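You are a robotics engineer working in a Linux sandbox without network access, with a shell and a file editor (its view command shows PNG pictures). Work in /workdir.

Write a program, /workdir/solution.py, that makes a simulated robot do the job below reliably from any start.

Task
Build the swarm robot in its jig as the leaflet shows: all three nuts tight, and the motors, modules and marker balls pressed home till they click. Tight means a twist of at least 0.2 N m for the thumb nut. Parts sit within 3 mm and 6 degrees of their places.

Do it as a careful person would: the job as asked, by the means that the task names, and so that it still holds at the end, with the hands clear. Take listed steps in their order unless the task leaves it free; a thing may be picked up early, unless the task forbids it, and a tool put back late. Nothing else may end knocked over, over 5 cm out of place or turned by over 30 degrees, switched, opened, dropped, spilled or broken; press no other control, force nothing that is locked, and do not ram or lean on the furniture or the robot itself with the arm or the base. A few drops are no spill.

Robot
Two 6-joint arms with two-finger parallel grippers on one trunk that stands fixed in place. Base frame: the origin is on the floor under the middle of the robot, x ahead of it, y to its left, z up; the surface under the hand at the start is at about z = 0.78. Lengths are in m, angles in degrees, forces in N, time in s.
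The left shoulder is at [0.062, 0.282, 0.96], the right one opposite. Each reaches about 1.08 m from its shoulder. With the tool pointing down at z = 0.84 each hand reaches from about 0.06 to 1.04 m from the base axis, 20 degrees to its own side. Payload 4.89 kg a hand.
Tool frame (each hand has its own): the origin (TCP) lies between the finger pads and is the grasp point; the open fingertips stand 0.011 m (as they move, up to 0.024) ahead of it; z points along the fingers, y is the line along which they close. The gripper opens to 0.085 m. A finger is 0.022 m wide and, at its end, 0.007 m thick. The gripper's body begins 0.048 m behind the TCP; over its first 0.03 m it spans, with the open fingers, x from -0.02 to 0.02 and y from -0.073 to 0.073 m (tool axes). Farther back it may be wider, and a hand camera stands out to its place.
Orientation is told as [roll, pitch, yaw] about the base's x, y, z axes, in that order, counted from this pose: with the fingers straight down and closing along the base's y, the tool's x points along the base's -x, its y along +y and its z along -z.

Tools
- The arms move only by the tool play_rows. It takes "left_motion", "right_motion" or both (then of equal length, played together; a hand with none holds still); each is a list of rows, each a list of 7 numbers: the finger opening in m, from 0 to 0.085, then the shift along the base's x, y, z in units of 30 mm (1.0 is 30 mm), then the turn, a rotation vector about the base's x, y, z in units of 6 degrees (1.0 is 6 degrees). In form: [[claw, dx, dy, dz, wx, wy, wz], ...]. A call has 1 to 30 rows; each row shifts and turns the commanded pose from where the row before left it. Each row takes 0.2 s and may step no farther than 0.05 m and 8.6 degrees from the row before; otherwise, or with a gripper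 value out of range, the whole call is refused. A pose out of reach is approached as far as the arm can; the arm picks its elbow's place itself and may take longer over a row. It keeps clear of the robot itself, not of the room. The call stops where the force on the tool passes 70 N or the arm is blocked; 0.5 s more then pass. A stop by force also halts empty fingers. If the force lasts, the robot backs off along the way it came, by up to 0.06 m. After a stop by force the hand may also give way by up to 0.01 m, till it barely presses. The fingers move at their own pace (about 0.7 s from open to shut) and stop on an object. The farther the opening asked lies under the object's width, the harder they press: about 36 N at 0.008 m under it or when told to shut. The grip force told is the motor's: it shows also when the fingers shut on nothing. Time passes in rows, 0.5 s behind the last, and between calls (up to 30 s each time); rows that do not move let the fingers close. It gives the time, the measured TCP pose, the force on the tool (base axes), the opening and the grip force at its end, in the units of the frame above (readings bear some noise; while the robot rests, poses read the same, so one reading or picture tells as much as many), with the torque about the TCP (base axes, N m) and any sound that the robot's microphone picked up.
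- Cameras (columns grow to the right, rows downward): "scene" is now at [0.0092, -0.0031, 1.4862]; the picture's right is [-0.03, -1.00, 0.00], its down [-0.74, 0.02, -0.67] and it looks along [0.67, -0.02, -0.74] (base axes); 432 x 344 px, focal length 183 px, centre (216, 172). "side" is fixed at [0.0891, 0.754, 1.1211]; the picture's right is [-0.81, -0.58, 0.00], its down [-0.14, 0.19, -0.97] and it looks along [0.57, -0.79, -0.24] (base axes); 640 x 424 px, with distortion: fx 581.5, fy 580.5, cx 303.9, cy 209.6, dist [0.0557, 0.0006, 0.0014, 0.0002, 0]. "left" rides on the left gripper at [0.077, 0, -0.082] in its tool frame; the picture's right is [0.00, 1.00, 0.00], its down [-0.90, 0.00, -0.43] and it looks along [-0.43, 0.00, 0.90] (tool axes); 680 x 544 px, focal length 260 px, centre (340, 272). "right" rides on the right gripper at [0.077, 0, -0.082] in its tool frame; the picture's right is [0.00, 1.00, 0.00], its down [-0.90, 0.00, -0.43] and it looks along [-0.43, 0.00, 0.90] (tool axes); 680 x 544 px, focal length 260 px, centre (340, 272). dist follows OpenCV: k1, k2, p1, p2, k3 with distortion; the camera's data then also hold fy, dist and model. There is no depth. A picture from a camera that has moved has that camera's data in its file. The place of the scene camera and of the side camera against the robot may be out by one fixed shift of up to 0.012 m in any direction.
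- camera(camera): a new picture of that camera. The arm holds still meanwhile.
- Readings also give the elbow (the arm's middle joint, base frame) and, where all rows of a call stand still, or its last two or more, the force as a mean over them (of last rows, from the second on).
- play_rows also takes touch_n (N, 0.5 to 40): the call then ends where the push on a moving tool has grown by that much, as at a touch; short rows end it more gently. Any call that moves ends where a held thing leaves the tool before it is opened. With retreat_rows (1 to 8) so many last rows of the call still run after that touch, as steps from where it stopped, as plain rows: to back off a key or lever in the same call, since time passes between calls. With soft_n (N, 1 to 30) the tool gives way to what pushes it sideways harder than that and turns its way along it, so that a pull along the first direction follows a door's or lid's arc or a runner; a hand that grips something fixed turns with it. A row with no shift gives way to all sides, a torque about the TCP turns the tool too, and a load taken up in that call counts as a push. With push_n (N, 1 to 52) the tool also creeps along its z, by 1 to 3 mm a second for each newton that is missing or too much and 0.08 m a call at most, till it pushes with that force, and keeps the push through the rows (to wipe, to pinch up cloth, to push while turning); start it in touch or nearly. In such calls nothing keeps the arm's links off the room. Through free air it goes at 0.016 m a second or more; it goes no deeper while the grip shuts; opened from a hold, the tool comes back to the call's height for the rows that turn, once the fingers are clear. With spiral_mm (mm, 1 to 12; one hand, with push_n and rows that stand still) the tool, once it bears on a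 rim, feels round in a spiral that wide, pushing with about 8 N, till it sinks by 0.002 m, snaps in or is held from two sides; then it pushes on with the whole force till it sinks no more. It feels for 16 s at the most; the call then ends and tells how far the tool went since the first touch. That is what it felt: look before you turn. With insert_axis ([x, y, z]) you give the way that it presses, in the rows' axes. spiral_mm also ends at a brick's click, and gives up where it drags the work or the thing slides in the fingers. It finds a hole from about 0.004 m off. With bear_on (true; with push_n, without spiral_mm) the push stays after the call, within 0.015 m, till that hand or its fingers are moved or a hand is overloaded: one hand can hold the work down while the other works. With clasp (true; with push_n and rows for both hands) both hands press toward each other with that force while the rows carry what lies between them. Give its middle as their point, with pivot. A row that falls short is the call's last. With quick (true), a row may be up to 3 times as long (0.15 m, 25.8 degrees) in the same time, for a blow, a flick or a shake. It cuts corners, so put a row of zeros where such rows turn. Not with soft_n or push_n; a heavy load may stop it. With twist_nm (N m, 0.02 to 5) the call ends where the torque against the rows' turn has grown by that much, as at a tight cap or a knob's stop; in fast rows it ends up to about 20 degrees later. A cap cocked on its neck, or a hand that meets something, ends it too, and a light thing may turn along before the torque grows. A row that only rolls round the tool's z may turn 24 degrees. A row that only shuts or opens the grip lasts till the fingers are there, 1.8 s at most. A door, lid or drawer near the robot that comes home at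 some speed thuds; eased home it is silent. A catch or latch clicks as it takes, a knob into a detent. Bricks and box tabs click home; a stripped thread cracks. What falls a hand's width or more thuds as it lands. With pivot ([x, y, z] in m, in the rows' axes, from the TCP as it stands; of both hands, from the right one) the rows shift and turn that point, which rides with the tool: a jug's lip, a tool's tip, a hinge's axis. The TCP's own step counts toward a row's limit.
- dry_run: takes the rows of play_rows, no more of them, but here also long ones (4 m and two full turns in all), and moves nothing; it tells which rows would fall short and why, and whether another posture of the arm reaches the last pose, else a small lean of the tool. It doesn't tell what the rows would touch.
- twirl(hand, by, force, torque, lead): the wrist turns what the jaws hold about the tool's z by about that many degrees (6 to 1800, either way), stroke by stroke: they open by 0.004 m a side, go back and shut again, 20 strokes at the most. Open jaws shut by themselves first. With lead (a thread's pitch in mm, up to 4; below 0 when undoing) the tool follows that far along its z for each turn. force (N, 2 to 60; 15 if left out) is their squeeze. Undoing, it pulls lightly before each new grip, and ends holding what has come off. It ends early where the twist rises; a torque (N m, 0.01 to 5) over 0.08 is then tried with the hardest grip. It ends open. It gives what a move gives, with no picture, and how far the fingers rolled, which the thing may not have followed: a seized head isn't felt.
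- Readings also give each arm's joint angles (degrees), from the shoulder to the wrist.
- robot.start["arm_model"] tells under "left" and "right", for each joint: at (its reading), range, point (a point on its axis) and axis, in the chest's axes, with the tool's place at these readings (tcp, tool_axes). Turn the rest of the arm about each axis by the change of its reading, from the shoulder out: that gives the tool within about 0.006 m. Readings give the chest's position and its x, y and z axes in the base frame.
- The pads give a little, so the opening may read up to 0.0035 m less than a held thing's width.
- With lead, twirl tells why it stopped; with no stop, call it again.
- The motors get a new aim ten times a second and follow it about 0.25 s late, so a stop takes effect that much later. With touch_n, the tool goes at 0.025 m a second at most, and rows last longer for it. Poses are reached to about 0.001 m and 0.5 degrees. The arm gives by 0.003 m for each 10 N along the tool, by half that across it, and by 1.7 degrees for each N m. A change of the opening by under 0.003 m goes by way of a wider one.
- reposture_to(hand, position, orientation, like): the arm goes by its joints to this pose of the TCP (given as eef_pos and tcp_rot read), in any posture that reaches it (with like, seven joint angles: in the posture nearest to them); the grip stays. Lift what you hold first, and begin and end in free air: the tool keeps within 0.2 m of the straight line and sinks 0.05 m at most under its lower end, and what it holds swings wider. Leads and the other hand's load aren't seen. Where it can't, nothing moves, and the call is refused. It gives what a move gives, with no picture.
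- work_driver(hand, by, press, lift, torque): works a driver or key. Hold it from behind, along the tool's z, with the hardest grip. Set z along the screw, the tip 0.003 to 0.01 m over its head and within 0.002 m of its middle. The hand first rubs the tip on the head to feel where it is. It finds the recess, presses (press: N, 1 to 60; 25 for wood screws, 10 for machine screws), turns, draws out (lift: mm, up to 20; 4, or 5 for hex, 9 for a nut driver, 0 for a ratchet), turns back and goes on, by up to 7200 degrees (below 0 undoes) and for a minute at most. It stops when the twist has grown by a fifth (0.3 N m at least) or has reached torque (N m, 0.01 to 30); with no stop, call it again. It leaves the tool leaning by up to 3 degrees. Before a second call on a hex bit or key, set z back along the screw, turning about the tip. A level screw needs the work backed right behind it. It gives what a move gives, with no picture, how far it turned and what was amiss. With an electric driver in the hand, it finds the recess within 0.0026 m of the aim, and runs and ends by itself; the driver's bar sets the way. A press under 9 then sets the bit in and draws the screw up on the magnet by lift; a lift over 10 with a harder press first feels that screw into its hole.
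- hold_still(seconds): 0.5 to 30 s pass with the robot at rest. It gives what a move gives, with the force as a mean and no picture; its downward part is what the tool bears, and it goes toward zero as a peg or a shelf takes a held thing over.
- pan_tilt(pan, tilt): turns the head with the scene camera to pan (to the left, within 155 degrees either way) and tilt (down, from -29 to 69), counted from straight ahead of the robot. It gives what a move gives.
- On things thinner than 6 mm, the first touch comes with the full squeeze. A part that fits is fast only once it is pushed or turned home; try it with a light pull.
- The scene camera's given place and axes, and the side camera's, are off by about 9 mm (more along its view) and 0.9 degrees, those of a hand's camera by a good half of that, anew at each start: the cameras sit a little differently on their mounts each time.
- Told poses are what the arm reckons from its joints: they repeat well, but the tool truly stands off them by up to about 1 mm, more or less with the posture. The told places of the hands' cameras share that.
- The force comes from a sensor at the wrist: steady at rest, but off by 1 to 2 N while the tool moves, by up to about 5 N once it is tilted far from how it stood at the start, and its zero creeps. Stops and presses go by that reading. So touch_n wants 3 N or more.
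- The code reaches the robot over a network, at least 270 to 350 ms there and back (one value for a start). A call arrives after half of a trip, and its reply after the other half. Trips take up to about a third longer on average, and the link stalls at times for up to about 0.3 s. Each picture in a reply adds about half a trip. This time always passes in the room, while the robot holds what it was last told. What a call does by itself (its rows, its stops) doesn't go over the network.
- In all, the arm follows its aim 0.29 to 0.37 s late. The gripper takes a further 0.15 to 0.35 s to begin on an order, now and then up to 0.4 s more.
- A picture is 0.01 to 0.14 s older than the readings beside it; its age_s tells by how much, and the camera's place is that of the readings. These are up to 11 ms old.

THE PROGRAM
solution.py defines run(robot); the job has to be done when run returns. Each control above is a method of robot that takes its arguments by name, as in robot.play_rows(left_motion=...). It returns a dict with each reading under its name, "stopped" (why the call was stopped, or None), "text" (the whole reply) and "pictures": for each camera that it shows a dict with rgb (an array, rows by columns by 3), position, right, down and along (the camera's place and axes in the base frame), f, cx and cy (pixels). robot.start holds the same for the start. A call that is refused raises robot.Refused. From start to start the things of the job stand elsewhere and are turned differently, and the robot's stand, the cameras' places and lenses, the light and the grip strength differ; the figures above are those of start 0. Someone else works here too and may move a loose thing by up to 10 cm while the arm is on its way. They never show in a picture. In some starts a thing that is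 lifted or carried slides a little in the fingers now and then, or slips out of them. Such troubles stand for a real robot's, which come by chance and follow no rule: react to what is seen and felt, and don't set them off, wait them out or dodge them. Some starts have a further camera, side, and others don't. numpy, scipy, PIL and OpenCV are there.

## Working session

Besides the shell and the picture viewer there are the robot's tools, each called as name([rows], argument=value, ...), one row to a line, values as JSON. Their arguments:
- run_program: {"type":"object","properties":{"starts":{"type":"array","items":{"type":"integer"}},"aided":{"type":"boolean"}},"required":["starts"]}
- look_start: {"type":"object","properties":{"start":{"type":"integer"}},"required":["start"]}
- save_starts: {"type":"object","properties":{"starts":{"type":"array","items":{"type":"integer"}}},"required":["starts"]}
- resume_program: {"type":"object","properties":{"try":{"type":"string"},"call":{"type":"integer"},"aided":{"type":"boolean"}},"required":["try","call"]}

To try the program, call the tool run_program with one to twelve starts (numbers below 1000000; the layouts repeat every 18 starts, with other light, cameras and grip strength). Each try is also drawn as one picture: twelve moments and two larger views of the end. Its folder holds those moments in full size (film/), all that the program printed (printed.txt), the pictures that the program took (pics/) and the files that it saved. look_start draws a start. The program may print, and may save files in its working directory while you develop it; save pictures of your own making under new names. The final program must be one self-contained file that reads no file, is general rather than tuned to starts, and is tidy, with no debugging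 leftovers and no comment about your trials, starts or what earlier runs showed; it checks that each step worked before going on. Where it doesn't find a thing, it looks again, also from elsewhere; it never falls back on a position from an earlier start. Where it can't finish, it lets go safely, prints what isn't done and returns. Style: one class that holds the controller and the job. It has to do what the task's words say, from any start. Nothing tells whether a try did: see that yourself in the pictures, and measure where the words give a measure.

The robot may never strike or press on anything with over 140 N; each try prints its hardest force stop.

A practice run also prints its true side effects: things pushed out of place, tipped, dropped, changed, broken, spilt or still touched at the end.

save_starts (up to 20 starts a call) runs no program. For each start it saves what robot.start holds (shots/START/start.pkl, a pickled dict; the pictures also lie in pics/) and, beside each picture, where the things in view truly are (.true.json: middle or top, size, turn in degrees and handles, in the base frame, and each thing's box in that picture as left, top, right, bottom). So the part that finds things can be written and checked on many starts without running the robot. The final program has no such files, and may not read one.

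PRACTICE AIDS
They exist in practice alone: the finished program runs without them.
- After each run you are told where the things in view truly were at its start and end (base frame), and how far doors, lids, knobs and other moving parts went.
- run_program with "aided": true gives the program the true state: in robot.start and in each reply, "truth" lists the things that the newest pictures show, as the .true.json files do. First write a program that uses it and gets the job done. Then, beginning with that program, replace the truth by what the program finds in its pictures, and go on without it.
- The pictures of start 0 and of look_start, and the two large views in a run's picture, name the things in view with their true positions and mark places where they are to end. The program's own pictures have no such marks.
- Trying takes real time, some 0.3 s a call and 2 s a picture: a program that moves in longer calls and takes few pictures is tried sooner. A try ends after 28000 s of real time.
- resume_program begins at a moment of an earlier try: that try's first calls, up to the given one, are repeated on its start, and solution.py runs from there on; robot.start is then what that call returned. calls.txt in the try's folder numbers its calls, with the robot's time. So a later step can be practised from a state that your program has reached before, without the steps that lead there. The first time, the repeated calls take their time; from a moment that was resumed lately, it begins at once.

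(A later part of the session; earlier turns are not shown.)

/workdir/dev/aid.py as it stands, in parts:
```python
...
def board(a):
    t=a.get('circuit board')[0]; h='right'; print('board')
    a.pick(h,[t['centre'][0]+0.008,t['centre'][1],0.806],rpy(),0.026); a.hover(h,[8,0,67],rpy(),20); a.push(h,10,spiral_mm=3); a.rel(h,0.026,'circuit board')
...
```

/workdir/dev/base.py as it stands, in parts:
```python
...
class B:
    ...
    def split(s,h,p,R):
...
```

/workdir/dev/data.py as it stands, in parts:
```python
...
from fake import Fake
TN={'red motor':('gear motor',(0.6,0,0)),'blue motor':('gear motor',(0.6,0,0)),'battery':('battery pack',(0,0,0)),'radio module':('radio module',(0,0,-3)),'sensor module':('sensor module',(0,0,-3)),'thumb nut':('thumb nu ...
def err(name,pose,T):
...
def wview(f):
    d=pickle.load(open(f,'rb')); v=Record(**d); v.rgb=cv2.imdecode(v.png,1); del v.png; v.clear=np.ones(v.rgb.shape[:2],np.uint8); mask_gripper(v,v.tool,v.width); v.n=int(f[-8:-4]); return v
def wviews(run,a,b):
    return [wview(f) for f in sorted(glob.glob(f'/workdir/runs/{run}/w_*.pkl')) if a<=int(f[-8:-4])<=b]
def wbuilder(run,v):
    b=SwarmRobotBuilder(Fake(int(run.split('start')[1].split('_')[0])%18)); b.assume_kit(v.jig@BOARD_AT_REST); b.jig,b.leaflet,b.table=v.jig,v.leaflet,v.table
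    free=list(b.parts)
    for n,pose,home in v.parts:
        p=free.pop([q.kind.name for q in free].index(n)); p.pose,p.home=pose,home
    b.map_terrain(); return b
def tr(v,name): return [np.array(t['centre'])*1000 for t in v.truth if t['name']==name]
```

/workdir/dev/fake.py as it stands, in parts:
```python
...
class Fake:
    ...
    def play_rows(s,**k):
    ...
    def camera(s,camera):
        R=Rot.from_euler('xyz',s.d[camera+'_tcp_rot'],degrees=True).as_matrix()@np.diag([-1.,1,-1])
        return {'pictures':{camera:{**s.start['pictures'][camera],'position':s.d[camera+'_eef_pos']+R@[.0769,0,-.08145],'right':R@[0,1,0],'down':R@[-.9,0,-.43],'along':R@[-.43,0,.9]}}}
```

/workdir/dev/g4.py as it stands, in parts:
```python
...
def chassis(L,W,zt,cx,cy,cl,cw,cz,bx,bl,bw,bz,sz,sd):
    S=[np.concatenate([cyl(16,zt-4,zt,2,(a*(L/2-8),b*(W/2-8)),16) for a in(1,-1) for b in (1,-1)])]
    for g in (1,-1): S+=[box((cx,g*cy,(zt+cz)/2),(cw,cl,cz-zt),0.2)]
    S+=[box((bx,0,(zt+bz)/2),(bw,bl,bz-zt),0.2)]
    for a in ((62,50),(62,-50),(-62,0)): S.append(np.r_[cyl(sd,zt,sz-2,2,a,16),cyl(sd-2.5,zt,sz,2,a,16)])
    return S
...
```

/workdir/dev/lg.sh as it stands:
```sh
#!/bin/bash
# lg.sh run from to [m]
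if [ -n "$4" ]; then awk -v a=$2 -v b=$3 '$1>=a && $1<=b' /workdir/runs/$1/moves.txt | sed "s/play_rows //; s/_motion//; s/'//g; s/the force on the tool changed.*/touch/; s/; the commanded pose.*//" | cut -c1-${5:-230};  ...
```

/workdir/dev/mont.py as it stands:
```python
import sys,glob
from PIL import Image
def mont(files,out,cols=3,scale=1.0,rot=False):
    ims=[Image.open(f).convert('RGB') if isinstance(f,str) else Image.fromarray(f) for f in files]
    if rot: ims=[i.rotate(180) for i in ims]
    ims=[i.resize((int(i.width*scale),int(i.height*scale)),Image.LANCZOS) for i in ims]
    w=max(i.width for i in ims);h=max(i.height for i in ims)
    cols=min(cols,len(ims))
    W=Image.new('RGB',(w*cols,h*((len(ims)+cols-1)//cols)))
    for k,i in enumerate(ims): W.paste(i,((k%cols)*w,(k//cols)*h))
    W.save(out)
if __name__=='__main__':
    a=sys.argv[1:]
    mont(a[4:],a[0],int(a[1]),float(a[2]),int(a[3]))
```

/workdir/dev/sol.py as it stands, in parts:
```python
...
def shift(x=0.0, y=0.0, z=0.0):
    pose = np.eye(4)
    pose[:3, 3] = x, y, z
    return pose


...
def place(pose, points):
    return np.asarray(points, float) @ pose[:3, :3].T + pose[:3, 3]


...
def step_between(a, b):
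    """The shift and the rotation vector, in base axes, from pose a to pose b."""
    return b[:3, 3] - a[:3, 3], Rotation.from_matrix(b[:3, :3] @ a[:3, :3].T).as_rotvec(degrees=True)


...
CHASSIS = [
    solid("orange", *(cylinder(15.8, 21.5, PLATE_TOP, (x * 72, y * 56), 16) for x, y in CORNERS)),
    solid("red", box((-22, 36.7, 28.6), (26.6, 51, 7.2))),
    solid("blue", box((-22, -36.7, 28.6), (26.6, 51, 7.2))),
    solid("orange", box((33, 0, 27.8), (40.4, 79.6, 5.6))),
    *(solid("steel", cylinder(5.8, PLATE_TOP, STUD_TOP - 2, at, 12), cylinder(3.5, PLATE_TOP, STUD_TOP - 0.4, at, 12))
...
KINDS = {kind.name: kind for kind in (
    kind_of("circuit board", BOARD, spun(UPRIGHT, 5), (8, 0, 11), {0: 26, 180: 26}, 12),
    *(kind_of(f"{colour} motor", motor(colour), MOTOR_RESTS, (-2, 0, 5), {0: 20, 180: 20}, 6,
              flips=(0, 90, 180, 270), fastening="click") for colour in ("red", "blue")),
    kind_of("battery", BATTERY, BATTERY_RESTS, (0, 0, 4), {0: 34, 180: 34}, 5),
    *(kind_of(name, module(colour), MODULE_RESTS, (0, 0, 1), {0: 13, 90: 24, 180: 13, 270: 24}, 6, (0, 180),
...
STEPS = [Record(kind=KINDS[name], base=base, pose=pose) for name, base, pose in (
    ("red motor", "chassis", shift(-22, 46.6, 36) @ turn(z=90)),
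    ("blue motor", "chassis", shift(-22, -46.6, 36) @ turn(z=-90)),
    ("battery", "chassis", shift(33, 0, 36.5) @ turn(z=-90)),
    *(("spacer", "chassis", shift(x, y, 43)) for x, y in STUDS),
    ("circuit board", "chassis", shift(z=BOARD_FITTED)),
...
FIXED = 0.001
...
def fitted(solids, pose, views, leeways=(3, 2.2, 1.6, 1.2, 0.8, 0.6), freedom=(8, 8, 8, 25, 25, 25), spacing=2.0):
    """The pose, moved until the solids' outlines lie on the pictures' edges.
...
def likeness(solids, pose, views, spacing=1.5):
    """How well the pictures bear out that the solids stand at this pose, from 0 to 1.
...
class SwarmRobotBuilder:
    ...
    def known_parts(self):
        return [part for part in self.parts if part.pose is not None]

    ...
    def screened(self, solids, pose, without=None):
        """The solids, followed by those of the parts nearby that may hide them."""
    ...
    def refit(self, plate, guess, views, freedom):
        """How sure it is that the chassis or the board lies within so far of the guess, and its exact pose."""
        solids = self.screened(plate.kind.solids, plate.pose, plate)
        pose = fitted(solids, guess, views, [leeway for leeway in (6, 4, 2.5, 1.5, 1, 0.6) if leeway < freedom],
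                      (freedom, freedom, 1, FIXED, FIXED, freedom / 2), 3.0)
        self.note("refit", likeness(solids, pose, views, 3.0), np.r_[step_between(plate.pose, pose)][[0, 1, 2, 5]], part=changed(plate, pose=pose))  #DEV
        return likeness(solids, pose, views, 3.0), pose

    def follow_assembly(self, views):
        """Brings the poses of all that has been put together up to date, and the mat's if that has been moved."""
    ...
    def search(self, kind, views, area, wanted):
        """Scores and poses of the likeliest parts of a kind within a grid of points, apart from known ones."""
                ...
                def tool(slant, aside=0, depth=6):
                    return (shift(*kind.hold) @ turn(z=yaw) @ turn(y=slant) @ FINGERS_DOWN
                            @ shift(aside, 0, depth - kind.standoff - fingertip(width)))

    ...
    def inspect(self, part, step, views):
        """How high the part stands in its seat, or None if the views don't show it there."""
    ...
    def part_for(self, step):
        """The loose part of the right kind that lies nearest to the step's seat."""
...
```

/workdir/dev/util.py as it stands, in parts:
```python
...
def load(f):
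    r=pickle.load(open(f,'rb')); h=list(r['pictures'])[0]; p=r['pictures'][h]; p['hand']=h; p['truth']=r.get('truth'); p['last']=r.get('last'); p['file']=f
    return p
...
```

```bash
cd /workdir && grep mount runs/012_*/log.txt runs/011_*/log.txt | cut -c6-120; grep -E "locate|refit|plan|inspect" runs/012_start1/log.txt | awk '$1<205 || $1>560' | cut -c1-105 | head -70; sed -n 45,62p dev/data.py
```

```text
012_start0/log.txt:16 mount left [3 3 3 3 3] (2.7 -3.8 0.1 -0.6 0.1 -0.4) 0.08
012_start0/log.txt:29 mount right [3 3 3 3 3] (3.4 1.8 6.6 0.2 0.0 0.3) 0.06
012_start1/log.txt:16 mount left [3 3 3 3 3] (-0.2 -2.8 -1.6 -0.1 -0.1 -0.2) 0.04
012_start1/log.txt:29 mount right [3 3 3 3 3] (5.7 2.9 -4.8 0.0 0.2 0.6) 0.07
012_start11/log.txt:16 mount left [3 3 3 2 3] (-0.0 1.0 -7.1 -0.1 -0.5 0.2) 0.07
012_start11/log.txt:29 mount right [3 3 3 3 3] (-0.9 -1.2 2.5 0.1 -0.1 -0.3) 0.05
012_start14/log.txt:16 mount left [3 3 3 3 3] (-0.4 4.0 -3.3 0.0 0.0 -0.3) 0.06
012_start14/log.txt:29 mount right [3 3 3 3 3] (1.3 5.3 10.5 -0.5 -0.8 -0.3) 0.05
012_start15/log.txt:16 mount left [3 3 3 3 3] (-3.1 -1.6 -0.9 0.3 0.4 -0.1) 0.08
012_start15/log.txt:29 mount right [3 3 3 3 3] (-0.8 1.2 3.8 0.2 0.3 -0.3) 0.06
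012_start20/log.txt:16 mount left [3 3 3 2 3] (2.7 -8.4 1.5 -0.1 -0.3 -0.3) 0.05
012_start4/log.txt:16 mount left [3 3 3 3 3] (-1.8 2.4 -1.6 -0.4 -0.3 -0.5) 0.07
012_start4/log.txt:29 mount right [3 3 3 3 3] (-1.2 -1.6 -0.8 0.5 -0.5 -0.1) 0.11
012_start5/log.txt:16 mount left [3 3 3 3 3] (-4.8 -3.9 3.4 0.4 0.1 -0.0) 0.05
012_start5/log.txt:29 mount right [3 3 3 3 3] (-0.8 -2.1 -2.4 -0.3 -0.1 -0.2) 0.05
012_start7/log.txt:16 mount left [3 2 3 2 3] (-0.0 -2.7 -1.6 -0.1 0.4 0.1) 0.04
012_start7/log.txt:29 mount right [3 3 3 3 3] (-1.1 0.3 0.3 -0.5 -0.6 0.4) 0.06
012_start8/log.txt:16 mount left [3 3 3 3 3] (0.5 -0.0 -10.4 -0.7 -0.3 0.0) 0.04
012_start8/log.txt:29 mount right [3 3 3 3 3] (-3.0 1.4 -1.7 0.5 0.1 0.0) 0.07
011_start0/log.txt:16 mount left [3 3 3 3 3] (2.7 -3.9 1.3 -0.5 0.1 -0.3) 0.05
011_start0/log.txt:29 mount right [3 3 3 3 3] (3.4 1.8 6.8 0.2 0.1 0.3) 0.07
011_start12/log.txt:16 mount left [3 3 3 2 3] (-6.7 3.3 3.9 -0.0 -0.0 -0.8) 0.11
011_start12/log.txt:29 mount right [3 3 3 3 3] (1.4 6.4 -2.9 -0.5 0.3 0.6) 0.09
011_start13/log.txt:16 mount left [3 3 3 3 3] (0.4 -8.0 5.3 0.2 -0.4 -0.1) 0.08
011_start13/log.txt:29 mount right [3 3 3 3 3] (3.6 -0.8 -3.9 -0.1 -0.5 0.7) 0.05
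011_start14/log.txt:16 mount left [3 3 3 3 3] (-0.2 3.4 -3.5 -0.1 -0.1 -0.2) 0.06
011_start14/log.txt:29 mount right [3 3 3 3 3] (0.9 5.1 10.6 -0.5 -0.7 -0.3) 0.09
011_start15/log.txt:16 mount left [3 3 3 3 3] (-3.1 -2.1 -0.8 0.2 0.3 0.1) 0.08
011_start15/log.txt:29 mount right [3 3 3 3 3] (-0.7 1.5 3.5 0.2 0.3 -0.2) 0.05
011_start20/log.txt:16 mount left [3 3 3 2 3] (2.7 -8.5 1.6 -0.1 -0.3 -0.3) 0.04
011_start4/log.txt:16 mount left [3 3 3 3 3] (-1.8 2.1 -1.6 -0.5 -0.3 -0.4) 0.06
011_start4/log.txt:29 mount right [3 3 3 3 3] (-1.4 -1.3 -0.7 0.6 -0.4 -0.2) 0.09
011_start5/log.txt:16 mount left [3 3 3 3 3] (-4.6 -4.0 3.5 0.4 0.0 0.0) 0.05
011_start5/log.txt:29 mount right [3 3 3 3 3] (-0.9 -2.3 -2.8 -0.4 -0.0 -0.3) 0.06
011_start9/log.txt:16 mount left [3 3 3 2 3] (0.3 2.1 7.9 0.4 0.5 -0.3) 0.08
011_start9/log.txt:29 mount right [3 3 3 3 3] (-3.2 3.4 -1.0 -0.3 -0.0 0.0) 0.06
78 refit 0.61 (0.0 -0.1 -0.1 0.1) tilt 0
98 locate 0.65 red motor at (91.1 329.1 27.1) err (-0.0 0.0 2.8) tilt 12/12
98 plan left cost 5.70 0.96 lean 12 roll -33 spread 16 0
107 refit 0.50 (0.1 -0.7 0.4 0.4) err (1.2 -1.8 0.9) tilt 0/0
120 refit 0.63 (-0.7 1.2 1.3 -0.4) err (-0.6 0.4 2.1) tilt 0/0
120 inspect [0.56 0.29] (-0.1 -0.0 0.4) 0.01 err (-0.6 0.6 2.6) tilt 0/0
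127 locate 0.55 blue motor at (-78.6 -356.4 28.1) err (0.5 -1.3 -0.2) tilt 5/5
127 plan right cost 4.10 1.50 lean 5 roll -18 spread 16 0
136 refit 0.52 (1.0 -0.4 -0.6 -0.2) err (0.4 -0.0 1.6) tilt 0/0
149 refit 0.62 (0.2 -0.5 -1.2 0.2) err (0.6 -0.5 0.3) tilt 0/0
149 inspect [0.52 0.16] (0.0 0.0 -0.1) 0.06 err (0.5 -0.7 0.2) tilt 0/0
156 locate 0.78 battery at (-71.6 458.8 12.6) err (-0.1 -0.5 2.1) tilt 0/0
156 plan left cost 6.33 0.00 lean 0 roll 37 spread 16 0
166 refit 0.67 (-1.1 1.1 1.6 0.3) err (-0.5 0.6 1.9) tilt 0/0
178 refit 0.66 (-1.6 0.8 0.4 -0.1) err (-0.0 0.4 2.3) tilt 0/0
178 inspect [0.78 0.43] (-1.8 0.9 0.4) 0.58 err (0.2 0.3 2.2) tilt 1/0
185 locate 0.58 spacer at (99.9 -110.7 26.8) err (0.7 -1.1 0.4) tilt 0/0
185 plan right cost 12.75 4.50 lean 0 roll -7 spread 16 285
194 refit 0.64 (0.9 -0.8 -1.5 0.1) err (0.9 -0.4 0.8) tilt 0/0
567 refit 0.59 (-1.3 1.2 1.5 -0.1) err (-0.1 0.4 2.4) tilt 0/0
567 inspect [0.67 0.32] (-0.6 0.4 0.1) 0.04 err (-0.6 -0.2 2.6) tilt 0/0
574 locate 0.68 circuit board at (-0.3 -185.8 20.5) err (0.5 -1.1 -0.5) tilt 0/0
574 plan right cost 2.30 0.00 lean 0 roll -3 spread 16 0
596 refit 0.56 (1.9 -1.4 -0.4 -0.1) err (0.8 -1.0 2.1) tilt 0/0
596 inspect [0.65 0.22] (1.0 0.9 -2.2) 0.23 err (0.9 -1.1 -0.2) tilt 0/0
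604 locate 0.62 thumb nut at (-25.8 161.1 19.9) err (-0.7 -0.2 2.9) tilt 0/0
604 plan left cost 4.59 0.00 lean 0 roll -7 spread 16 330
613 refit 0.65 (-0.6 0.7 2.1 0.2) err (0.3 -0.4 1.9) tilt 0/0
627 refit 0.66 (-1.2 -0.2 0.3 0.3) err (0.1 0.5 2.2) tilt 0/0
627 refit 0.66 (0.5 -0.2 -0.3 -0.2) err (-0.6 -0.6 4.2) tilt 0/0
627 inspect [0.58 0.27] (-0.2 0.5 -1.6) 0.09 err (0.0 0.0 3.1) tilt 0/0
633 locate 0.62 thumb nut at (16.8 322.1 19.9) err (-0.5 -0.2 3.0) tilt 0/0
633 plan left cost 40.41 0.00 lean 0 roll 5 spread 16 DETOUR (-48.0 204.0 17.8)
652 locate 0.62 thumb nut at (-48.4 204.1 19.5) err (0.1 0.3 2.6) tilt 0/0
652 plan right cost 3.89 0.00 lean 0 roll 1 spread 16 300
662 refit 0.65 (1.4 -1.1 -1.6 -0.3) err (1.4 -0.7 0.6) tilt 0/0
676 refit 0.65 (-0.4 -0.2 -0.5 -0.0) err (1.0 -0.8 0.1) tilt 0/0
676 refit 0.53 (0.1 0.1 -0.1 0.1) err (1.4 -0.8 2.0) tilt 0/0
676 inspect [0.54 0.29] (-0.3 0.1 -1.7) 0.06 err (1.1 -0.8 0.7) tilt 0/0
683 locate 0.56 thumb nut at (-140.1 385.3 10.5) err (0.2 -0.1 2.5) tilt 0/0
683 plan left cost 54.46 9.00 lean 0 roll -3 spread 16 DETOUR (-84.0 276.0 17.8)
702 locate 0.64 thumb nut at (-84.4 275.6 19.6) err (-0.3 0.6 2.7) tilt 0/0
702 plan left cost 2.37 0.00 lean 0 roll 0 spread 16 270
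711 refit 0.57 (-0.4 0.7 1.3 0.2) err (0.6 -0.2 1.4) tilt 0/0
725 refit 0.66 (-0.7 1.3 1.0 0.0) err (-0.1 0.2 2.5) tilt 0/0
725 refit 0.65 (0.3 -0.0 0.2 0.0) err (-0.4 0.1 4.5) tilt 0/0
725 inspect [0.58 0.28] (-0.5 0.3 -1.6) 0.03 err (-0.8 0.2 3.4) tilt 0/0
731 locate 0.61 radio module at (-74.5 145.8 28.0) err (-0.5 -0.2 2.5) tilt 0/0
731 plan left cost 3.99 0.00 lean 0 roll -57 spread 16 0
740 refit 0.65 (0.4 -0.3 -0.3 -0.1) err (0.3 -0.1 2.1) tilt 0/0
753 refit 0.68 (0.3 0.2 0.1 -0.0) err (-0.4 0.1 2.2) tilt 0/0
753 refit 0.71 (-0.3 -0.1 0.1 -0.0) err (-0.0 -0.0 4.3) tilt 0/0
753 inspect [0.57 0.19] (0.1 -0.4 0.4) 0.19 err (-0.3 -0.4 3.0) tilt 0/0
760 locate 0.61 sensor module at (-154.9 -220.4 16.1) err (0.7 -0.9 -0.3) tilt 0/0
760 plan right cost 3.24 0.00 lean 0 roll 64 spread 16 0
769 refit 0.45 (1.4 -1.8 -0.7 -0.4) err (1.0 -1.7 1.5) tilt 0/0
782 refit 0.62 (-0.1 0.6 -1.6 0.2) err (0.9 -1.1 -0.1) tilt 0/0
782 refit 0.59 (-0.1 0.2 -0.1 -0.1) err (1.2 -1.0 2.0) tilt 0/0
782 inspect [0.55 0.46] (0.1 -0.1 0.6) 0.18 err (0.9 -1.2 0.7) tilt 0/0
788 locate 0.45 marker ball at (-152.8 -106.3 16.9) err (0.9 -0.2 1.0) tilt 0/0
788 plan right cost 2.93 0.00 lean 0 roll -7 spread 16 45
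797 refit 0.60 (0.3 0.2 -0.2 -0.1) err (1.2 -0.9 -0.3) tilt 0/0
808 refit 0.65 (-0.3 0.1 0.1 -0.1) err (0.9 -0.9 -0.1) tilt 0/0
808 refit 0.68 (0.1 -0.2 -0.0 0.2) err (1.4 -0.9 1.9) tilt 0/0
808 inspect [0.43 0.33] (0.0 0.2 1.0) 0.16 err (1.0 -1.0 0.4) tilt 0/0
815 locate 0.48 marker ball at (-120.7 -181.8 25.4) err (0.7 -0.9 0.4) tilt 0/0
815 plan right cost 1.75 0.00 lean 0 roll -1 spread 16 180
824 refit 0.59 (-0.5 -0.0 -0.2 0.1) err (0.4 -0.9 -0.3) tilt 0/0
835 refit 0.63 (0.4 -0.0 -0.3 -0.1) err (0.8 -0.9 -0.6) tilt 0/0
835 refit 0.75 (-0.0 0.1 -0.4 0.0) err (1.3 -0.8 1.0) tilt 0/0
def builder(s):
    b=SwarmRobotBuilder(Fake(s%18)); b.assume_kit(jig(s)@BOARD_AT_REST); return b
ALL=(18,20,21,22,23,25,26,27,29,30,32,33)

def wview(f):
    d=pickle.load(open(f,'rb')); v=Record(**d); v.rgb=cv2.imdecode(v.png,1); del v.png; v.clear=np.ones(v.rgb.shape[:2],np.uint8); mask_gripper(v,v.tool,v.width); v.n=int(f[-8:-4]); return v
def wviews(run,a,b):
    return [wview(f) for f in sorted(glob.glob(f'/workdir/runs/{run}/w_*.pkl')) if a<=int(f[-8:-4])<=b]
def wbuilder(run,v):
    b=SwarmRobotBuilder(Fake(int(run.split('start')[1].split('_')[0])%18)); b.assume_kit(v.jig@BOARD_AT_REST); b.jig,b.leaflet,b.table=v.jig,v.leaflet,v.table
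    free=list(b.parts)
    for n,pose,home in v.parts:
        p=free.pop([q.kind.name for q in free].index(n)); p.pose,p.home=pose,home
    b.map_terrain(); return b
def tr(v,name): return [np.array(t['centre'])*1000 for t in v.truth if t['name']==name]
```

```bash
cd /workdir && cat > dev/hands.py <<'E'
import sys,glob,re,pickle,collections,numpy as np,os
for d in sorted(glob.glob(f'/workdir/runs/{sys.argv[1]}*')):
    E=collections.defaultdict(list); last=None
    for l in open(d+'/log.txt'):
        w=l.split(); e=re.search(r'err \(([^)]*)\)',l)
        if e and w[1] in('locate','refit') and float(w[2])>.37 and os.path.exists(f'{d}/w_{int(w[0]):04d}.pkl'):
            v=pickle.load(open(f'{d}/w_{int(w[0]):04d}.pkl','rb'))
            tag='loose' if w[1]=='locate' else 'lineup' if v['load'] else 'under' if last==w[0] else 'plate'; last=w[0]
            E[v['hand'][0],tag].append([float(x) for x in e.group(1).split()])
    for h in 'lr':
        print(d.split('_')[-1],h,' | '.join('%s '%t+' '.join('%.1f'%x for x in np.mean(E[h,t],0))+' ±'+' '.join('%.1f'%x for x in np.std(E[h,t],0)) for t in('loose','plate','lineup','under') if E[h,t]))
E
python3 dev/hands.py 012
```

```text
start0 l loose -0.4 -0.2 0.3 ±0.2 0.2 0.4 | plate -0.4 -0.2 0.1 ±0.3 0.3 0.2 | lineup -0.4 -0.2 0.1 ±0.3 0.2 0.2 | under 0.1 -0.7 0.9 ±0.2 0.2 0.1
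start0 r loose 0.1 -0.4 -0.2 ±0.3 0.2 0.3 | plate 0.1 -0.3 -0.6 ±0.3 0.2 0.4 | lineup -0.0 -0.1 -0.6 ±0.4 0.4 0.2 | under 0.7 -0.4 0.5 ±0.3 0.2 0.2
start1 l loose -0.3 -0.1 2.6 ±0.3 0.3 0.2 | plate -0.2 0.3 2.3 ±0.2 0.1 0.1 | lineup 0.5 -0.3 1.5 ±0.6 0.7 0.5 | under -0.3 -0.2 4.3 ±0.2 0.3 0.1
start1 r loose 0.6 -1.0 0.2 ±0.3 0.4 0.5 | plate 0.9 -0.8 0.2 ±0.2 0.3 0.5 | lineup 0.9 -0.8 0.2 ±0.3 0.4 0.6 | under 1.3 -0.9 1.6 ±0.1 0.1 0.5
start11 l loose 0.0 -0.2 -0.8 ±0.2 0.2 0.4 | plate 0.1 -0.2 -0.9 ±0.2 0.4 0.1 | lineup 0.0 -0.0 -1.0 ±0.3 0.3 0.2 | under 0.3 -0.4 -0.5 ±0.3 0.0 0.2
start11 r loose 0.1 -0.0 -0.2 ±0.3 0.2 0.4 | plate 0.4 0.0 -0.8 ±0.2 0.3 0.2 | lineup 0.2 -0.0 -1.0 ±0.2 0.3 0.1 | under 0.7 0.1 0.1 ±0.1 0.1 0.2
start14 l loose 0.6 -0.2 -0.4 ±0.3 0.2 0.4 | plate 0.4 -0.5 -0.6 ±0.3 0.5 0.2 | lineup 0.3 -0.4 -0.7 ±0.5 0.5 0.2 | under 0.4 -0.4 0.6 ±0.3 0.2 0.2
start14 r loose -0.0 0.6 -0.8 ±0.3 0.2 0.4 | plate -0.1 0.3 -1.3 ±0.2 0.5 0.6 | lineup -0.3 0.0 -1.3 ±0.1 0.5 0.1 | under 0.1 0.1 -0.3 ±0.1 0.2 0.3
start15 l loose 0.5 0.6 0.3 ±0.3 0.2 0.3 | plate 0.6 0.1 -0.1 ±0.3 0.2 0.3 | lineup 0.5 0.1 -0.3 ±0.3 0.3 0.2 | under 1.0 0.1 1.8 ±0.4 0.3 0.5
start15 r loose 0.2 0.3 0.1 ±0.3 0.2 0.2 | plate -0.1 0.0 -0.5 ±0.4 0.2 0.0 | lineup 0.1 -0.1 -0.5 ±0.3 0.3 0.1 | under -0.1 0.1 1.9 ±0.2 0.1 0.1
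start20 l loose -0.0 -0.2 -0.7 ±0.3 0.4 0.4 | plate 0.2 -0.0 -1.2 ±0.3 0.2 0.2 | lineup 0.0 0.0 -1.3 ±0.4 0.3 0.1 | under 0.0 0.1 0.2 ±0.3 0.1 0.4
start20 r 
start4 l loose -0.2 -0.9 -0.6 ±0.2 0.3 0.2 | plate -0.1 -0.8 -0.9 ±0.2 0.1 0.1 | lineup -0.4 -0.6 -0.9 ±0.3 0.2 0.1 | under -0.2 -0.9 -0.3 ±0.1 0.1 0.3
start4 r loose 0.5 -0.2 0.3 ±0.2 0.2 0.5 | plate 0.5 -0.1 -0.3 ±0.4 0.1 0.2 | lineup 0.2 -0.1 -0.5 ±0.3 0.2 0.3 | under 1.4 -0.2 0.8 ±0.2 0.2 0.8
start5 l loose 1.1 -0.1 0.2 ±0.2 0.4 0.4 | plate 0.9 -0.4 -0.1 ±0.3 0.3 0.1 | lineup 0.7 -0.5 -0.2 ±0.3 0.4 0.2 | under 1.3 -0.4 2.0 ±0.4 0.2 0.4
start5 r loose -0.2 0.1 -0.8 ±0.2 0.2 0.3 | plate -0.1 -0.2 -0.9 ±0.2 0.5 0.7 | lineup 0.1 -0.1 -0.7 ±0.3 0.7 0.1 | under 0.5 -0.2 1.1 ±0.0 0.2 0.2
start7 l loose 0.2 -0.2 -0.2 ±0.3 0.2 0.3 | plate 0.0 -0.0 -0.8 ±0.3 0.3 0.2 | lineup 0.2 -0.0 -0.9 ±0.4 0.4 0.1 | under 0.5 -0.5 -0.5 ±0.2 0.4 0.2
start7 r loose 0.5 -0.6 0.2 ±0.2 0.3 0.4 | plate 0.5 -0.3 -0.3 ±0.3 0.3 0.2 | lineup 0.4 -0.3 -0.4 ±0.2 0.2 0.2 | under 1.2 -0.7 1.0 ±0.1 0.1 0.2
start8 l loose 0.6 0.3 -0.3 ±0.2 0.3 0.4 | plate 0.8 0.3 -0.7 ±0.4 0.4 0.2 | lineup 0.4 0.3 -1.0 ±0.6 0.3 0.2 | under 1.0 -0.1 1.1 ±0.2 0.1 0.5
start8 r loose -0.1 0.2 -0.7 ±0.3 0.3 0.4 | plate -0.3 0.4 -1.4 ±0.2 0.2 0.2 | lineup -0.4 0.4 -1.1 ±0.1 0.1 0.0 | under 0.3 -0.5 0.9 ±0.2 0.1 0.0
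```

```bash
cd /workdir && export OMP_NUM_THREADS=1 OPENBLAS_NUM_THREADS=1 && cat > dev/t22.py <<'E'
from data import *
TN={'red motor':('gear motor',(0.6,0,0)),'blue motor':('gear motor',(0.6,0,0)),'battery':('battery pack',(0,0,0)),'radio module':('radio module',(0,0,-3)),'sensor module':('sensor module',(0,0,-3)),'thumb nut':('thumb nut',(0,0,-1.5)),'marker ball':('marker ball',(0,0,-3.5)),'spacer':('spacer',(0,0,0)),'circuit board':('circuit board',(0,0,18.5))}
tiles=[];N=0
for f in sorted(glob.glob('/workdir/runs/01[12]_*/w_*.pkl')):
    d=pickle.load(open(f,'rb'))
    if not d['load']: continue
    v=wview(f); name,ih=v.load; k=KINDS[name]; pose=v.tool@ih; N+=1
    res=[]
    for s in (0,2,4,6,8):
        p=fitted(k.solids,shift(z=-s)@pose,[v],(1.5,1,0.6),(0.7,0.7,1,1,1,0.3)); res.append((likeness(k.solids,p,[v]),p))
    i=int(np.argmax([r[0] for r in res])); T=tr(v,TN[name][0]); c=place(pose,TN[name][1])
    e=min((c-t for t in T),key=norm) if T else np.zeros(3)
    if res[i][0]>res[0][0]+0.05 or res[i][0]<0.25:
        print(f[14:].replace('/w_',' ')[:-4],name[-6:],v.hand[0],np.round([r[0] for r in res],2),'move',np.r_[step_between(pose,res[i][1])].round(1),'err',e.round(1))
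print(N)
E
cd dev && python3 t22.py
```

```text
011_start0 0153  motor l [0.02 0.02 0.02 0.01 0.01] move [ 0.1  0.  -2.   0.1 -0.1 -0. ] err [-12.8 -24.2   6.2]
011_start0 0463 module r [0.15 0.5  0.43 0.09 0.13] move [ 0.1 -0.1 -2.1  0.  -0.   0. ] err [0.5 0.3 1.5]
011_start12 0126  motor r [0.07 0.1  0.26 0.35 0.2 ] move [ 0.1 -0.2 -5.8  0.3  0.  -0. ] err [-0.1 -0.4 -1.4]
011_start12 0179 spacer r [0.25 0.24 0.03 0.07 0.07] move [-0.2 -0.1 -0.3  0.  -0.  -0. ] err [-0.3 -1.3 -0.1]
011_start14 0131  motor r [0.07 0.09 0.27 0.23 0.14] move [-0.   0.1 -3.9  0.1 -0.1 -0. ] err [-1.   0.2 -1.5]
011_start14 0184 spacer l [0.22 0.05 0.06 0.06 0.02] move [ 0.1  0.   0.2 -0.   0.  -0. ] err [-0.1 -0.4 -0.6]
011_start20 0112  motor r [0.12 0.13 0.11 0.02 0.02] move [ 0.1  0.1 -1.7  0.3 -0.   0. ] err [-0.  -0.4 -1.6]
011_start20 0204 spacer l [0.24 0.23 0.12 0.12 0.09] move [-0.  -0.1 -0.1 -0.  -0.   0. ] err [ 0.7  0.4 -1.3]
011_start20 0251 spacer l [0.18 0.14 0.12 0.09 0.09] move [ 0.1 -0.1  0.1 -0.  -0.  -0. ] err [-0.7 -0.  -0.9]
011_start20 0304  board r [0.06 0.07 0.06 0.04 0.05] move [ 0.3 -0.2 -2.2 -0.3  0.3  0.1] err [ 0.5  0.4 -1.4]
011_start20 0481 module r [0.16 0.07 0.04 0.04 0.02] move [-0.   0.  -0.4 -0.   0.1 -0. ] err [ 0.3  0.4 -0.1]
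011_start20 0503 module r [0.15 0.1  0.23 0.26 0.23] move [ 0.   0.  -5.9  0.  -0.   0. ] err [ 0.1 -0.3 -1.4]
011_start20 0532 r ball r [0.16 0.05 0.04 0.05 0.08] move [ 0.  -0.1  0.   0.   0.  -0. ] err [ 1.9  2.8 -0.4]
011_start4 0382 module l [0.43 0.51 0.29 0.11 0.  ] move [ 0.   0.  -1.9  0.1  0.   0. ] err [-0.8 -1.7 -0.5]
011_start5 0120  motor l [0.02 0.02 0.01 0.01 0.01] move [ 0.  -0.  -1.9  0.2  0.1 -0. ] err [  0.5 -27.6   7. ]
011_start5 0174  motor r [0.14 0.13 0.02 0.02 0.01] move [ 0.   0.  -0.  -0.1  0.1 -0. ] err [-0.2  0.  -0.6]
011_start5 0299 spacer l [0.23 0.14 0.08 0.06 0.07] move [-0.1 -0.1 -0.  -0.1  0.1  0. ] err [ 0.7 -0.5 -0.1]
011_start5 0430 module l [0.17 0.13 0.05 0.09 0.06] move [-0.   0.1 -0.   0.   0.   0. ] err [ 1.  -1.4 -0.6]
011_start5 0458 module r [0.22 0.06 0.07 0.09 0.16] move [ 0.   0.2  0.3  0.  -0.   0. ] err [-0.2  0.  -1. ]
011_start5 0486 r ball l [0.19 0.09 0.06 0.08 0.1 ] move [ 0.  -0.1  0.1  0.   0.  -0. ] err [ 2.6 -0.7 -0.5]
011_start5 0580 r ball l [0.1  0.08 0.03 0.04 0.03] move [ 0.   0.1 -0.1 -0.  -0.   0. ] err [ 1.8 -7.3  1.4]
012_start0 0453 module r [0.04 0.21 0.36 0.14 0.1 ] move [ 0.   0.1 -3.9  0.  -0.   0. ] err [ 0.  -0.2  3.4]
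012_start0 0561 r ball r [0.21 0.09 0.08 0.04 0.03] move [ 0.   0.1  0.1 -0.1 -0.  -0. ] err [-0.  -0.7 -0. ]
012_start1 0136  motor r [0.2  0.31 0.35 0.23 0.2 ] move [ 0.1  0.3 -3.6  0.7 -0.   0. ] err [ 0.2 -0.4  1.5]
012_start1 0194 spacer r [0.21 0.2  0.09 0.08 0.04] move [-0.1  0.  -0.2  0.1 -0.  -0. ] err [ 1.3 -1.   0.2]
012_start1 0222 spacer r [0.4  0.49 0.17 0.13 0.11] move [ 0.2  0.  -1.8  0.2 -0.1  0. ] err [-0.1 -0.6  3. ]
012_start1 0256 spacer r [0.38 0.46 0.18 0.09 0.09] move [ 0.1  0.  -1.9  0.1 -0.1 -0. ] err [-0.5 -1.4  2.5]
012_start1 0290 spacer r [0.33 0.38 0.09 0.08 0.07] move [ 0.2  0.  -1.7  0.2 -0.  -0. ] err [-0.6 -0.8  2.9]
012_start1 0296 spacer r [0.38 0.43 0.09 0.11 0.09] move [ 0.3  0.1 -1.7  0.1  0.   0. ] err [-0.1 -1.1  2. ]
012_start1 0324 spacer r [0.09 0.4  0.46 0.28 0.12] move [ 0.  -0.  -3.8  0.   0.3  0. ] err [ 1.5 -1.5  2.6]
012_start1 0330 spacer r [0.1  0.38 0.41 0.19 0.15] move [ 0.1  0.  -3.8  0.   0.1  0. ] err [ 1.7 -1.7  2.2]
012_start1 0392 spacer r [0.35 0.5  0.32 0.1  0.11] move [ 0.   0.  -1.9  0.   0.1  0. ] err [-0.  -1.5  2.3]
012_start1 0398 spacer r [0.35 0.45 0.21 0.16 0.17] move [ 0.1  0.1 -1.8  0.   0.1  0. ] err [ 0.3 -1.2  2.7]
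012_start1 0460 spacer r [0.09 0.48 0.49 0.24 0.1 ] move [ 0.1  0.  -3.8 -0.   0.2  0. ] err [ 0.7 -1.4  2.9]
012_start1 0466 spacer r [0.11 0.45 0.45 0.18 0.16] move [ 0.2  0.1 -3.7  0.   0.1  0. ] err [ 1.9 -1.4  2.9]
012_start1 0528 spacer r [0.34 0.48 0.29 0.06 0.13] move [ 0.  -0.  -1.9  0.1  0.1 -0. ] err [ 1.1 -1.8  1.1]
012_start1 0769 module r [0.19 0.36 0.4  0.11 0.1 ] move [ 0.   0.2 -3.7  0.  -0.  -0. ] err [ 0.3 -0.4  2.2]
012_start14 0141  motor l [0.19 0.25 0.15 0.17 0.12] move [-0.  -0.3 -1.7  0.1  0.   0. ] err [ 0.6  0.4 -1.4]
012_start14 0197 spacer l [0.22 0.05 0.05 0.05 0.03] move [ 0.1 -0.   0.1  0.   0.   0. ] err [ 0.4  0.  -0.7]
012_start14 0270 spacer l [0.19 0.12 0.08 0.03 0.03] move [ 0.  -0.1  0.1 -0.  -0.   0. ] err [ 0.4 -0.3 -0.6]
012_start15 0198 spacer l [0.25 0.08 0.06 0.04 0.02] move [ 0.1  0.1  0.1 -0.1  0.   0. ] err [ 0.7  0.1 -0. ]
012_start15 0224 spacer l [0.21 0.13 0.09 0.08 0.07] move [-0.   0.1 -0.1 -0.1 -0.   0. ] err [ 0.6 -0.2 -0.1]
012_start20 0118  motor r [0.2  0.11 0.14 0.06 0.03] move [ 0.   0.4  0.5 -0.3  0.  -0. ] err [-0.1 -0.7  0.3]
012_start20 0204 spacer l [0.25 0.19 0.13 0.09 0.12] move [-0. -0. -0. -0. -0.  0.] err [-0.3 -0.3 -1.3]
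012_start20 0304  board r [0.06 0.06 0.06 0.04 0.04] move [ 0.4 -0.1 -2.3 -0.3  0.1  0.1] err [-0.1  0.1 -1.3]
012_start20 0360 mb nut l [0.01 0.5  0.57 0.21 0.02] move [ 0.1 -0.  -3.8  0.   0.   0. ] err [-0.1  0.3  3.2]
012_start20 0366 mb nut l [0.03 0.4  0.46 0.27 0.01] move [ 0.1 -0.1 -3.8 -0.  -0.  -0. ] err [-0.1 -0.6  2.9]
012_start20 0513 mb nut r [0.25 0.01 0.05 0.03 0.1 ] move [ 0.2  0.1  0.5  0.  -0.   0. ] err [ 0.5 -0.1 -0.8]
012_start20 0602 module r [0.03 0.05 0.14 0.15 0.07] move [ 0.1 -0.1 -5.9 -0.  -0.   0. ] err [-0.3 -0.2  0.1]
012_start20 0652 r ball r [0.09 0.02 0.08 0.05 0.07] move [ 0.1  0.1  0.3  0.  -0.  -0. ] err [ 0.   0.2 -0.1]
012_start20 0680 r ball r [0.16 0.01 0.07 0.08 0.08] move [0.1 0.1 0.3 0.  0.  0. ] err [ 0.   0.7 -0.2]
012_start20 0708 r ball r [0.04 0.02 0.06 0.04 0.03] move [ 0.  0. -4.  0.  0. -0.] err [ 0.5 -0.3 -1.4]
012_start5 0424 module l [0.21 0.13 0.09 0.17 0.1 ] move [ 0. -0.  0. -0. -0. -0.] err [ 1.2 -1.3 -0.4]
012_start8 0134  motor r [0.09 0.22 0.33 0.26 0.14] move [-0.1 -0.  -3.8 -0.1  0.   0. ] err [-0.7  0.2 -1. ]
012_start8 0188 spacer l [0.25 0.15 0.05 0.08 0.06] move [-0.1  0.  -0.   0.  -0.  -0. ] err [ 0.1  0.3 -0.3]
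012_start8 0240 spacer l [0.24 0.17 0.09 0.04 0.04] move [-0.1  0.  -0.2 -0.  -0.1  0. ] err [ 1.2  0.6 -0.3]
335
```

```bash
cd /workdir && cat dev/ed.py dev/fake.py | head -70; dev/lg.sh 012_start20 139 146 m 200; dev/lg.sh 012_start20 417 420 m 200;  dev/lg.sh 012_start20 471 474 m 200; dev/lg.sh 012_start20 393 399 m 330; grep -B3 "left the tool" runs/011_*/moves.txt | cut -c1-150
```

```text
import re
def sub(f,a,b,n=1):
    f='/workdir/dev/src/'+f if not f.startswith('/') else f; s=open(f).read(); assert a in s,('NOT FOUND',a[:70]); assert n==0 or s.count(a)==n,('MANY',a[:70]); open(f,'w').write(s.replace(a,b))
def redef(f,text):
    """replace a whole function or method by name"""
    f='/workdir/dev/src/'+f; s=open(f).read(); text=text.strip('\n')+'\n'; ind,name=re.match(r'( *)def (\w+)',text).groups()
    m=re.search(r'^%sdef %s\(.*?\n(?=\n*(?:\Z|^ {0,%d}\S))'%(ind,name,len(ind)),s,re.S|re.M); assert m,name
    open(f,'w').write(s[:m.start()]+text+s[m.end():])
"""Kinematics-only stand-in for the robot, to catch plain bugs before a run."""
import pickle,numpy as np,copy
from scipy.spatial.transform import Rotation as Rot
class Fake:
    class Refused(Exception): pass
    def __init__(s,n):
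        s.start=pickle.load(open(f'/workdir/shots/{n}/start.pkl','rb')); s.d=copy.deepcopy(s.start); s.t=0
    def play_rows(s,**k):
        for h in ('left','right'):
            rows=k.get(h+'_motion') or []
            assert len(rows)<=30
            for r in rows:
                assert np.linalg.norm(r[1:4])*30<=50 and np.linalg.norm(r[4:])*6<=8.6,r
                s.d[h+'_eef_pos']=list(np.array(s.d[h+'_eef_pos'])+np.array(r[1:4])*0.03)
                s.d[h+'_tcp_rot']=list((Rot.from_rotvec(np.array(r[4:])*6,degrees=True)*Rot.from_euler('xyz',s.d[h+'_tcp_rot'],degrees=True)).as_euler('xyz',degrees=True)); s.d[h+'_grip_width']=r[0]; s.t+=0.2
            if rows: s.t+=0.9
        return s.d
    def camera(s,camera):
        R=Rot.from_euler('xyz',s.d[camera+'_tcp_rot'],degrees=True).as_matrix()@np.diag([-1.,1,-1])
        return {'pictures':{camera:{**s.start['pictures'][camera],'position':s.d[camera+'_eef_pos']+R@[.0769,0,-.08145],'right':R@[0,1,0],'down':R@[-.9,0,-.43],'along':R@[-.43,0,.9]}}}
139 258.0 {left: 2} [0.6887, 0.4492, 0.8423] [-0.2, -0.1, 10.3] F [0.0, 0.0, -0.1] Tz 0.01 g 0.05 0.0 
140 260.4 {left: 7, touch_n: 4} [0.6892, 0.4492, 0.8197] [-0.2, 0.0, 10.3] F [0.8, 0.5, 0.5] Tz 0.02 g 0.05 0.0 
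141 262.6 {left: 3} [0.6892, 0.4492, 0.8197] [-0.2, 0.0, 10.3] F [0.5, 0.7, 0.8] Tz 0.01 g 0.034 28.0 
142 264.1 {left: 3} [0.6891, 0.4492, 0.8318] [-0.2, 0.0, 10.3] F [0.5, 0.0, -1.5] Tz 0.0 g 0.034 27.6 
143 265.6 {left: 2} [0.689, 0.4492, 0.8629] [-0.2, 0.0, 10.3] F [0.6, 0.4, -1.5] Tz -0.02 g 0.034 27.3 
144 270.1 {left: 28} [0.7072, 0.159, 0.8963] [-0.4, 0.2, 73.2] F [1.0, 0.7, 0.2] Tz 0.0 g 0.0253 0.1 {stopped: stopped in row 19 (left hand): the held thing left the tool
145 273.8 {left: 13} [0.7414, 0.176, 0.9416] [0.2, -10.0, -17.7] F [0.6, -0.1, -0.7] Tz 0.0 g 0.0853 0.2 
417 949.7 {left: 3} [0.5251, 0.0694, 0.8066] [-0.6, 42.0, 179.7] F [1.4, 0.4, 0.3] Tz 0.02 g 0.026 29.6 
418 951.2 {left: 3} [0.5251, 0.0694, 0.8175] [-0.6, 42.0, 179.7] F [1.7, 0.3, -1.4] Tz 0.01 g 0.026 29.0 
419 952.6 {left: 2} [0.5253, 0.0692, 0.8486] [-0.5, 42.0, 179.7] F [1.4, 0.0, -1.3] Tz 0.04 g 0.026 29.3 
420 955.4 {left: 28} [0.5871, 0.0573, 0.9159] [23.0, 19.6, -128.2] F [1.0, 1.0, 0.8] Tz -0.05 g 0.016 0.2 {stopped: stopped in row 10 (left hand): the held thing left the tool
471 1049.3 {right: 3} [0.5949, -0.053, 0.8163] [0.1, 0.4, 43.5] F [-0.1, -0.2, 1.2] Tz -0.02 g 0.026 30.8 
472 1050.9 {right: 3} [0.5948, -0.0528, 0.8286] [0.1, 0.3, 43.5] F [0.1, -0.5, -0.6] Tz -0.02 g 0.026 30.5 
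473 1052.1 {right: 1} [0.5945, -0.0534, 0.8475] [0.1, 0.4, 43.5] F [-0.2, 0.1, -0.5] Tz -0.02 g 0.026 30.4 
474 1054.5 {right: 15} [0.6784, -0.0065, 0.8897] [-0.1, 0.6, 35.4] F [0.0, -0.4, 1.2] Tz -0.02 g 0.016 0.1 {stopped: stopped in row 9 (right hand): the held thing left the tool
393 744.6 {left: 6, touch_n: 4} [0.7408, 0.127, 0.8768] [0.2, -0.2, -60.4] F [0.1, 0.3, 0.5] Tz 0.02 g 0.0255 28.3 {stopped: "stopped in row 6 (left hand): touch
394 810.8 twirl {hand: left, by: 1800, force: 20, torque: 0.3, lead: 1.0} [0.7418, 0.1272, 0.874] [0.1, -0.5, -160.6] F [0.3, 0.5, 0.2] Tz 0.02 g 0.0387 0.0 {fingers rolled: 1000.0, strokes: 7}
395 875.4 twirl {hand: left, by: 1800, force: 20, torque: 0.3, lead: 1.0} [0.7413, 0.1271, 0.8714] [-0.8, -0.6, -160.4] F [0.3, 0.9, 1.0] Tz 0.02 g 0.038 0.0 {fingers rolled: 900.0, strokes: 6}
396 914.0 twirl {hand: left, by: 1800, force: 20, torque: 0.3, lead: 1.0} [0.7415, 0.1266, 0.8712] [-0.7, 0.7, -68.7] F [0.4, 1.3, 0.8] Tz 0.01 g 0.038 0.0 {stopped: the twist at the wrist rose to the torque asked for, fingers rolled: 302.0, strokes: 4}
397 915.9 {left: 3} [0.7415, 0.1266, 0.8712] [-0.7, 0.7, -68.7] F [0.2, 1.4, 1.0] Tz 0.01 g 0.048 0.0 
398 917.7 {left: 4} [0.7414, 0.1266, 0.8949] [-0.6, 0.7, -68.7] F [0.3, 0.6, 0.7] Tz -0.01 g 0.048 0.1 
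399 918.9 {left: 1} [0.7413, 0.1266, 0.8977] [-0.6, 0.7, -68.7] F [0.3, 0.0, -0.2] Tz -0.01 g 0.048 0.1 
runs/011_start20/moves.txt-135 253.9 play_rows {'left_motion': 3} [0.6888, 0.4488, 0.8199] [-0.1, 0.0, 9.9] F [0.2, 0.1, 0.5] Tz 0.01 g 0.034 28.1 
runs/011_start20/moves.txt-136 255.5 play_rows {'left_motion': 3} [0.689, 0.4488, 0.8319] [-0.1, -0.1, 9.9] F [0.5, -0.1, -2.1] Tz -0.01 g 0.034 27.6 
runs/011_start20/moves.txt-137 256.9 play_rows {'left_motion': 2} [0.6892, 0.4489, 0.8651] [-0.1, -0.1, 9.9] F [0.5, 0.2, -0.8] Tz -0.01 g 0.034 27.6 
runs/011_start20/moves.txt:138 260.4 play_rows {'left_motion': 27} [0.7037, 0.2312, 0.8755] [-0.1, 0.0, 57.5] F [0.6, 0.5, -0.5] Tz 0.0 g 0.0253 0.2 {
--
runs/011_start20/moves.txt-155 287.9 play_rows {'left_motion': 3} [0.7091, 0.2874, 0.8203] [0.1, 0.0, 50.5] F [0.0, 0.5, 0.5] Tz 0.01 g 0.034 33.4 
runs/011_start20/moves.txt-156 289.5 play_rows {'left_motion': 3} [0.7086, 0.2875, 0.8314] [0.0, 0.0, 50.5] F [0.1, 0.3, -1.7] Tz 0.0 g 0.034 33.2 
runs/011_start20/moves.txt-157 290.8 play_rows {'left_motion': 2} [0.7088, 0.2875, 0.8639] [0.0, 0.0, 50.5] F [0.1, 0.4, -1.3] Tz 0.0 g 0.034 33.6 
runs/011_start20/moves.txt:158 293.4 play_rows {'left_motion': 19} [0.7117, 0.184, 0.8897] [0.1, -0.1, 71.0] F [0.4, 1.4, -0.3] Tz 0.0 g 0.0248 0.1 {'
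```

```bash
cd /workdir/dev && export OMP_NUM_THREADS=1 OPENBLAS_NUM_THREADS=1 && cat > t23.py <<'E'
from data import *
R=[];EM=[]
for run in sorted(os.path.basename(d) for d in glob.glob('/workdir/runs/012_*')):
    ns=[int(l.split()[0]) for l in open(f'/workdir/runs/{run}/log.txt') if 'STEP thumb nut' in l]
    for n in ns[1:]:
        V=wviews(run,n-5,n); b=wbuilder(run,V[-1])
        _,bp=b.refit(b.board,b.board.pose,V,7); motion=bp@inv(b.board.pose)
        for p in b.known_parts():
            if p.home: p.pose=motion@p.pose
        eb=place(bp,(0,0,18.5))-tr(V[-1],'circuit board')[0]
        solids=b.screened(CHASSIS,b.chassis.pose,b.chassis); row=[]
        for p in (b.chassis.pose,fitted(solids,b.chassis.pose,V,(1.5,1,.6),(2,2,1,FIXED,FIXED,1),3.0),fitted(solids,b.chassis.pose,V,(1.5,1,.6),(2,2,FIXED,FIXED,FIXED,1),3.0)):
            row+=list(place(p,(0,0,43))-tr(V[-1],'robot chassis')[0]-eb)
        R.append(row)
R=np.array(R); print(R.mean(0).round(2)); print(R.std(0).round(2))
# scores of empty seats
for run in sorted(os.path.basename(d) for d in glob.glob('/workdir/runs/012_*')):
    ns=[int(l.split()[0]) for l in open(f'/workdir/runs/{run}/log.txt') if 'STEP ' in l]; o=[]
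    for i in (1,2,3,4,5,7,8,9,10,11,12,13,14):
        V=wviews(run,ns[i]-5,ns[i]); b=wbuilder(run,V[-1]); st=STEPS[i]
        if i==7: b.board.home=True
        b.follow_assembly(V); sc=[]
        b.note=lambda *w,**k: sc.append(max(w[1])) if w[0]=='inspect' else 0
        h=b.inspect(b.part_for(st),st,V); o.append('%.2f%s'%(sc[0],'' if h is None else '!'))
    print(run,*o)
E
python3 t23.py
```

```text
[ 0.2  -0.29  0.97  0.27 -0.36  0.98  0.27 -0.36  0.97]
[0.48 0.46 0.57 0.46 0.5  0.53 0.47 0.49 0.57]
012_start0 0.12 0.03 0.07 0.11 0.14 0.03 0.04 0.02 0.10 0.24 0.07 0.03 0.11
012_start1 0.15 0.02 0.06 0.10 0.10 0.04 0.03 0.02 0.15 0.27 0.06 0.10 0.11
012_start11 0.09 0.03 0.07 0.07 0.11 0.02 0.02 0.01 0.25 0.25 0.09 0.04 0.09
012_start14 0.13 0.02 0.07 0.10 0.07 0.03 0.02 0.02 0.14 0.22 0.07 0.07 0.08
012_start15 0.11 0.03 0.05 0.07 0.08 0.04 0.03 0.01 0.12 0.16 0.05 0.03 0.08
012_start20 0.12 0.04 0.07 0.08 0.12 0.03 0.03 0.02 0.13 0.15 0.06 0.13 0.13
012_start4 0.08 0.02 0.06 0.11 0.10 0.03 0.02 0.01 0.15 0.21 0.05 0.05 0.09
012_start5 0.14 0.03 0.05 0.08 0.07 0.03 0.03 0.01 0.16 0.17 0.07 0.09 0.08
012_start7 0.13 0.02 0.06 0.11 0.09 0.05 0.01 0.01 0.13 0.23 0.10 0.03 0.08
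012_start8 0.11 0.03 0.06 0.09 0.08 0.03 0.02 0.01 0.15 0.25 0.10 0.08 0.06
```

```bash
cd /workdir && cat > solution.py <<'E'
def run(robot):
    def show(tag,r):
        print(tag,r['right_eef_pos'][2],r['right_force'][2],r.get('heard') or '',(r['stopped'] or '')[-30:])
    def cam():
        r=robot.camera(camera='right'); print([(q['centre'],q['tilt']) for q in r['truth'] if q['name'] in('gear motor','robot chassis') and q['centre'][1]>0])
    def go(o,dz,n,**k): return robot.play_rows(right_motion=[[o,0,0,dz/30/n,0,0,0]]*n,**k)
    go(.011,11,6); go(.024,0,3); go(.024,3,3); go(.011,0,3)
    show('push',go(.011,-8,4,touch_n=4))
    for i in range(7): show('pull',go(.011,1.2,2))
    cam()
E
```

```text
(no output)
```

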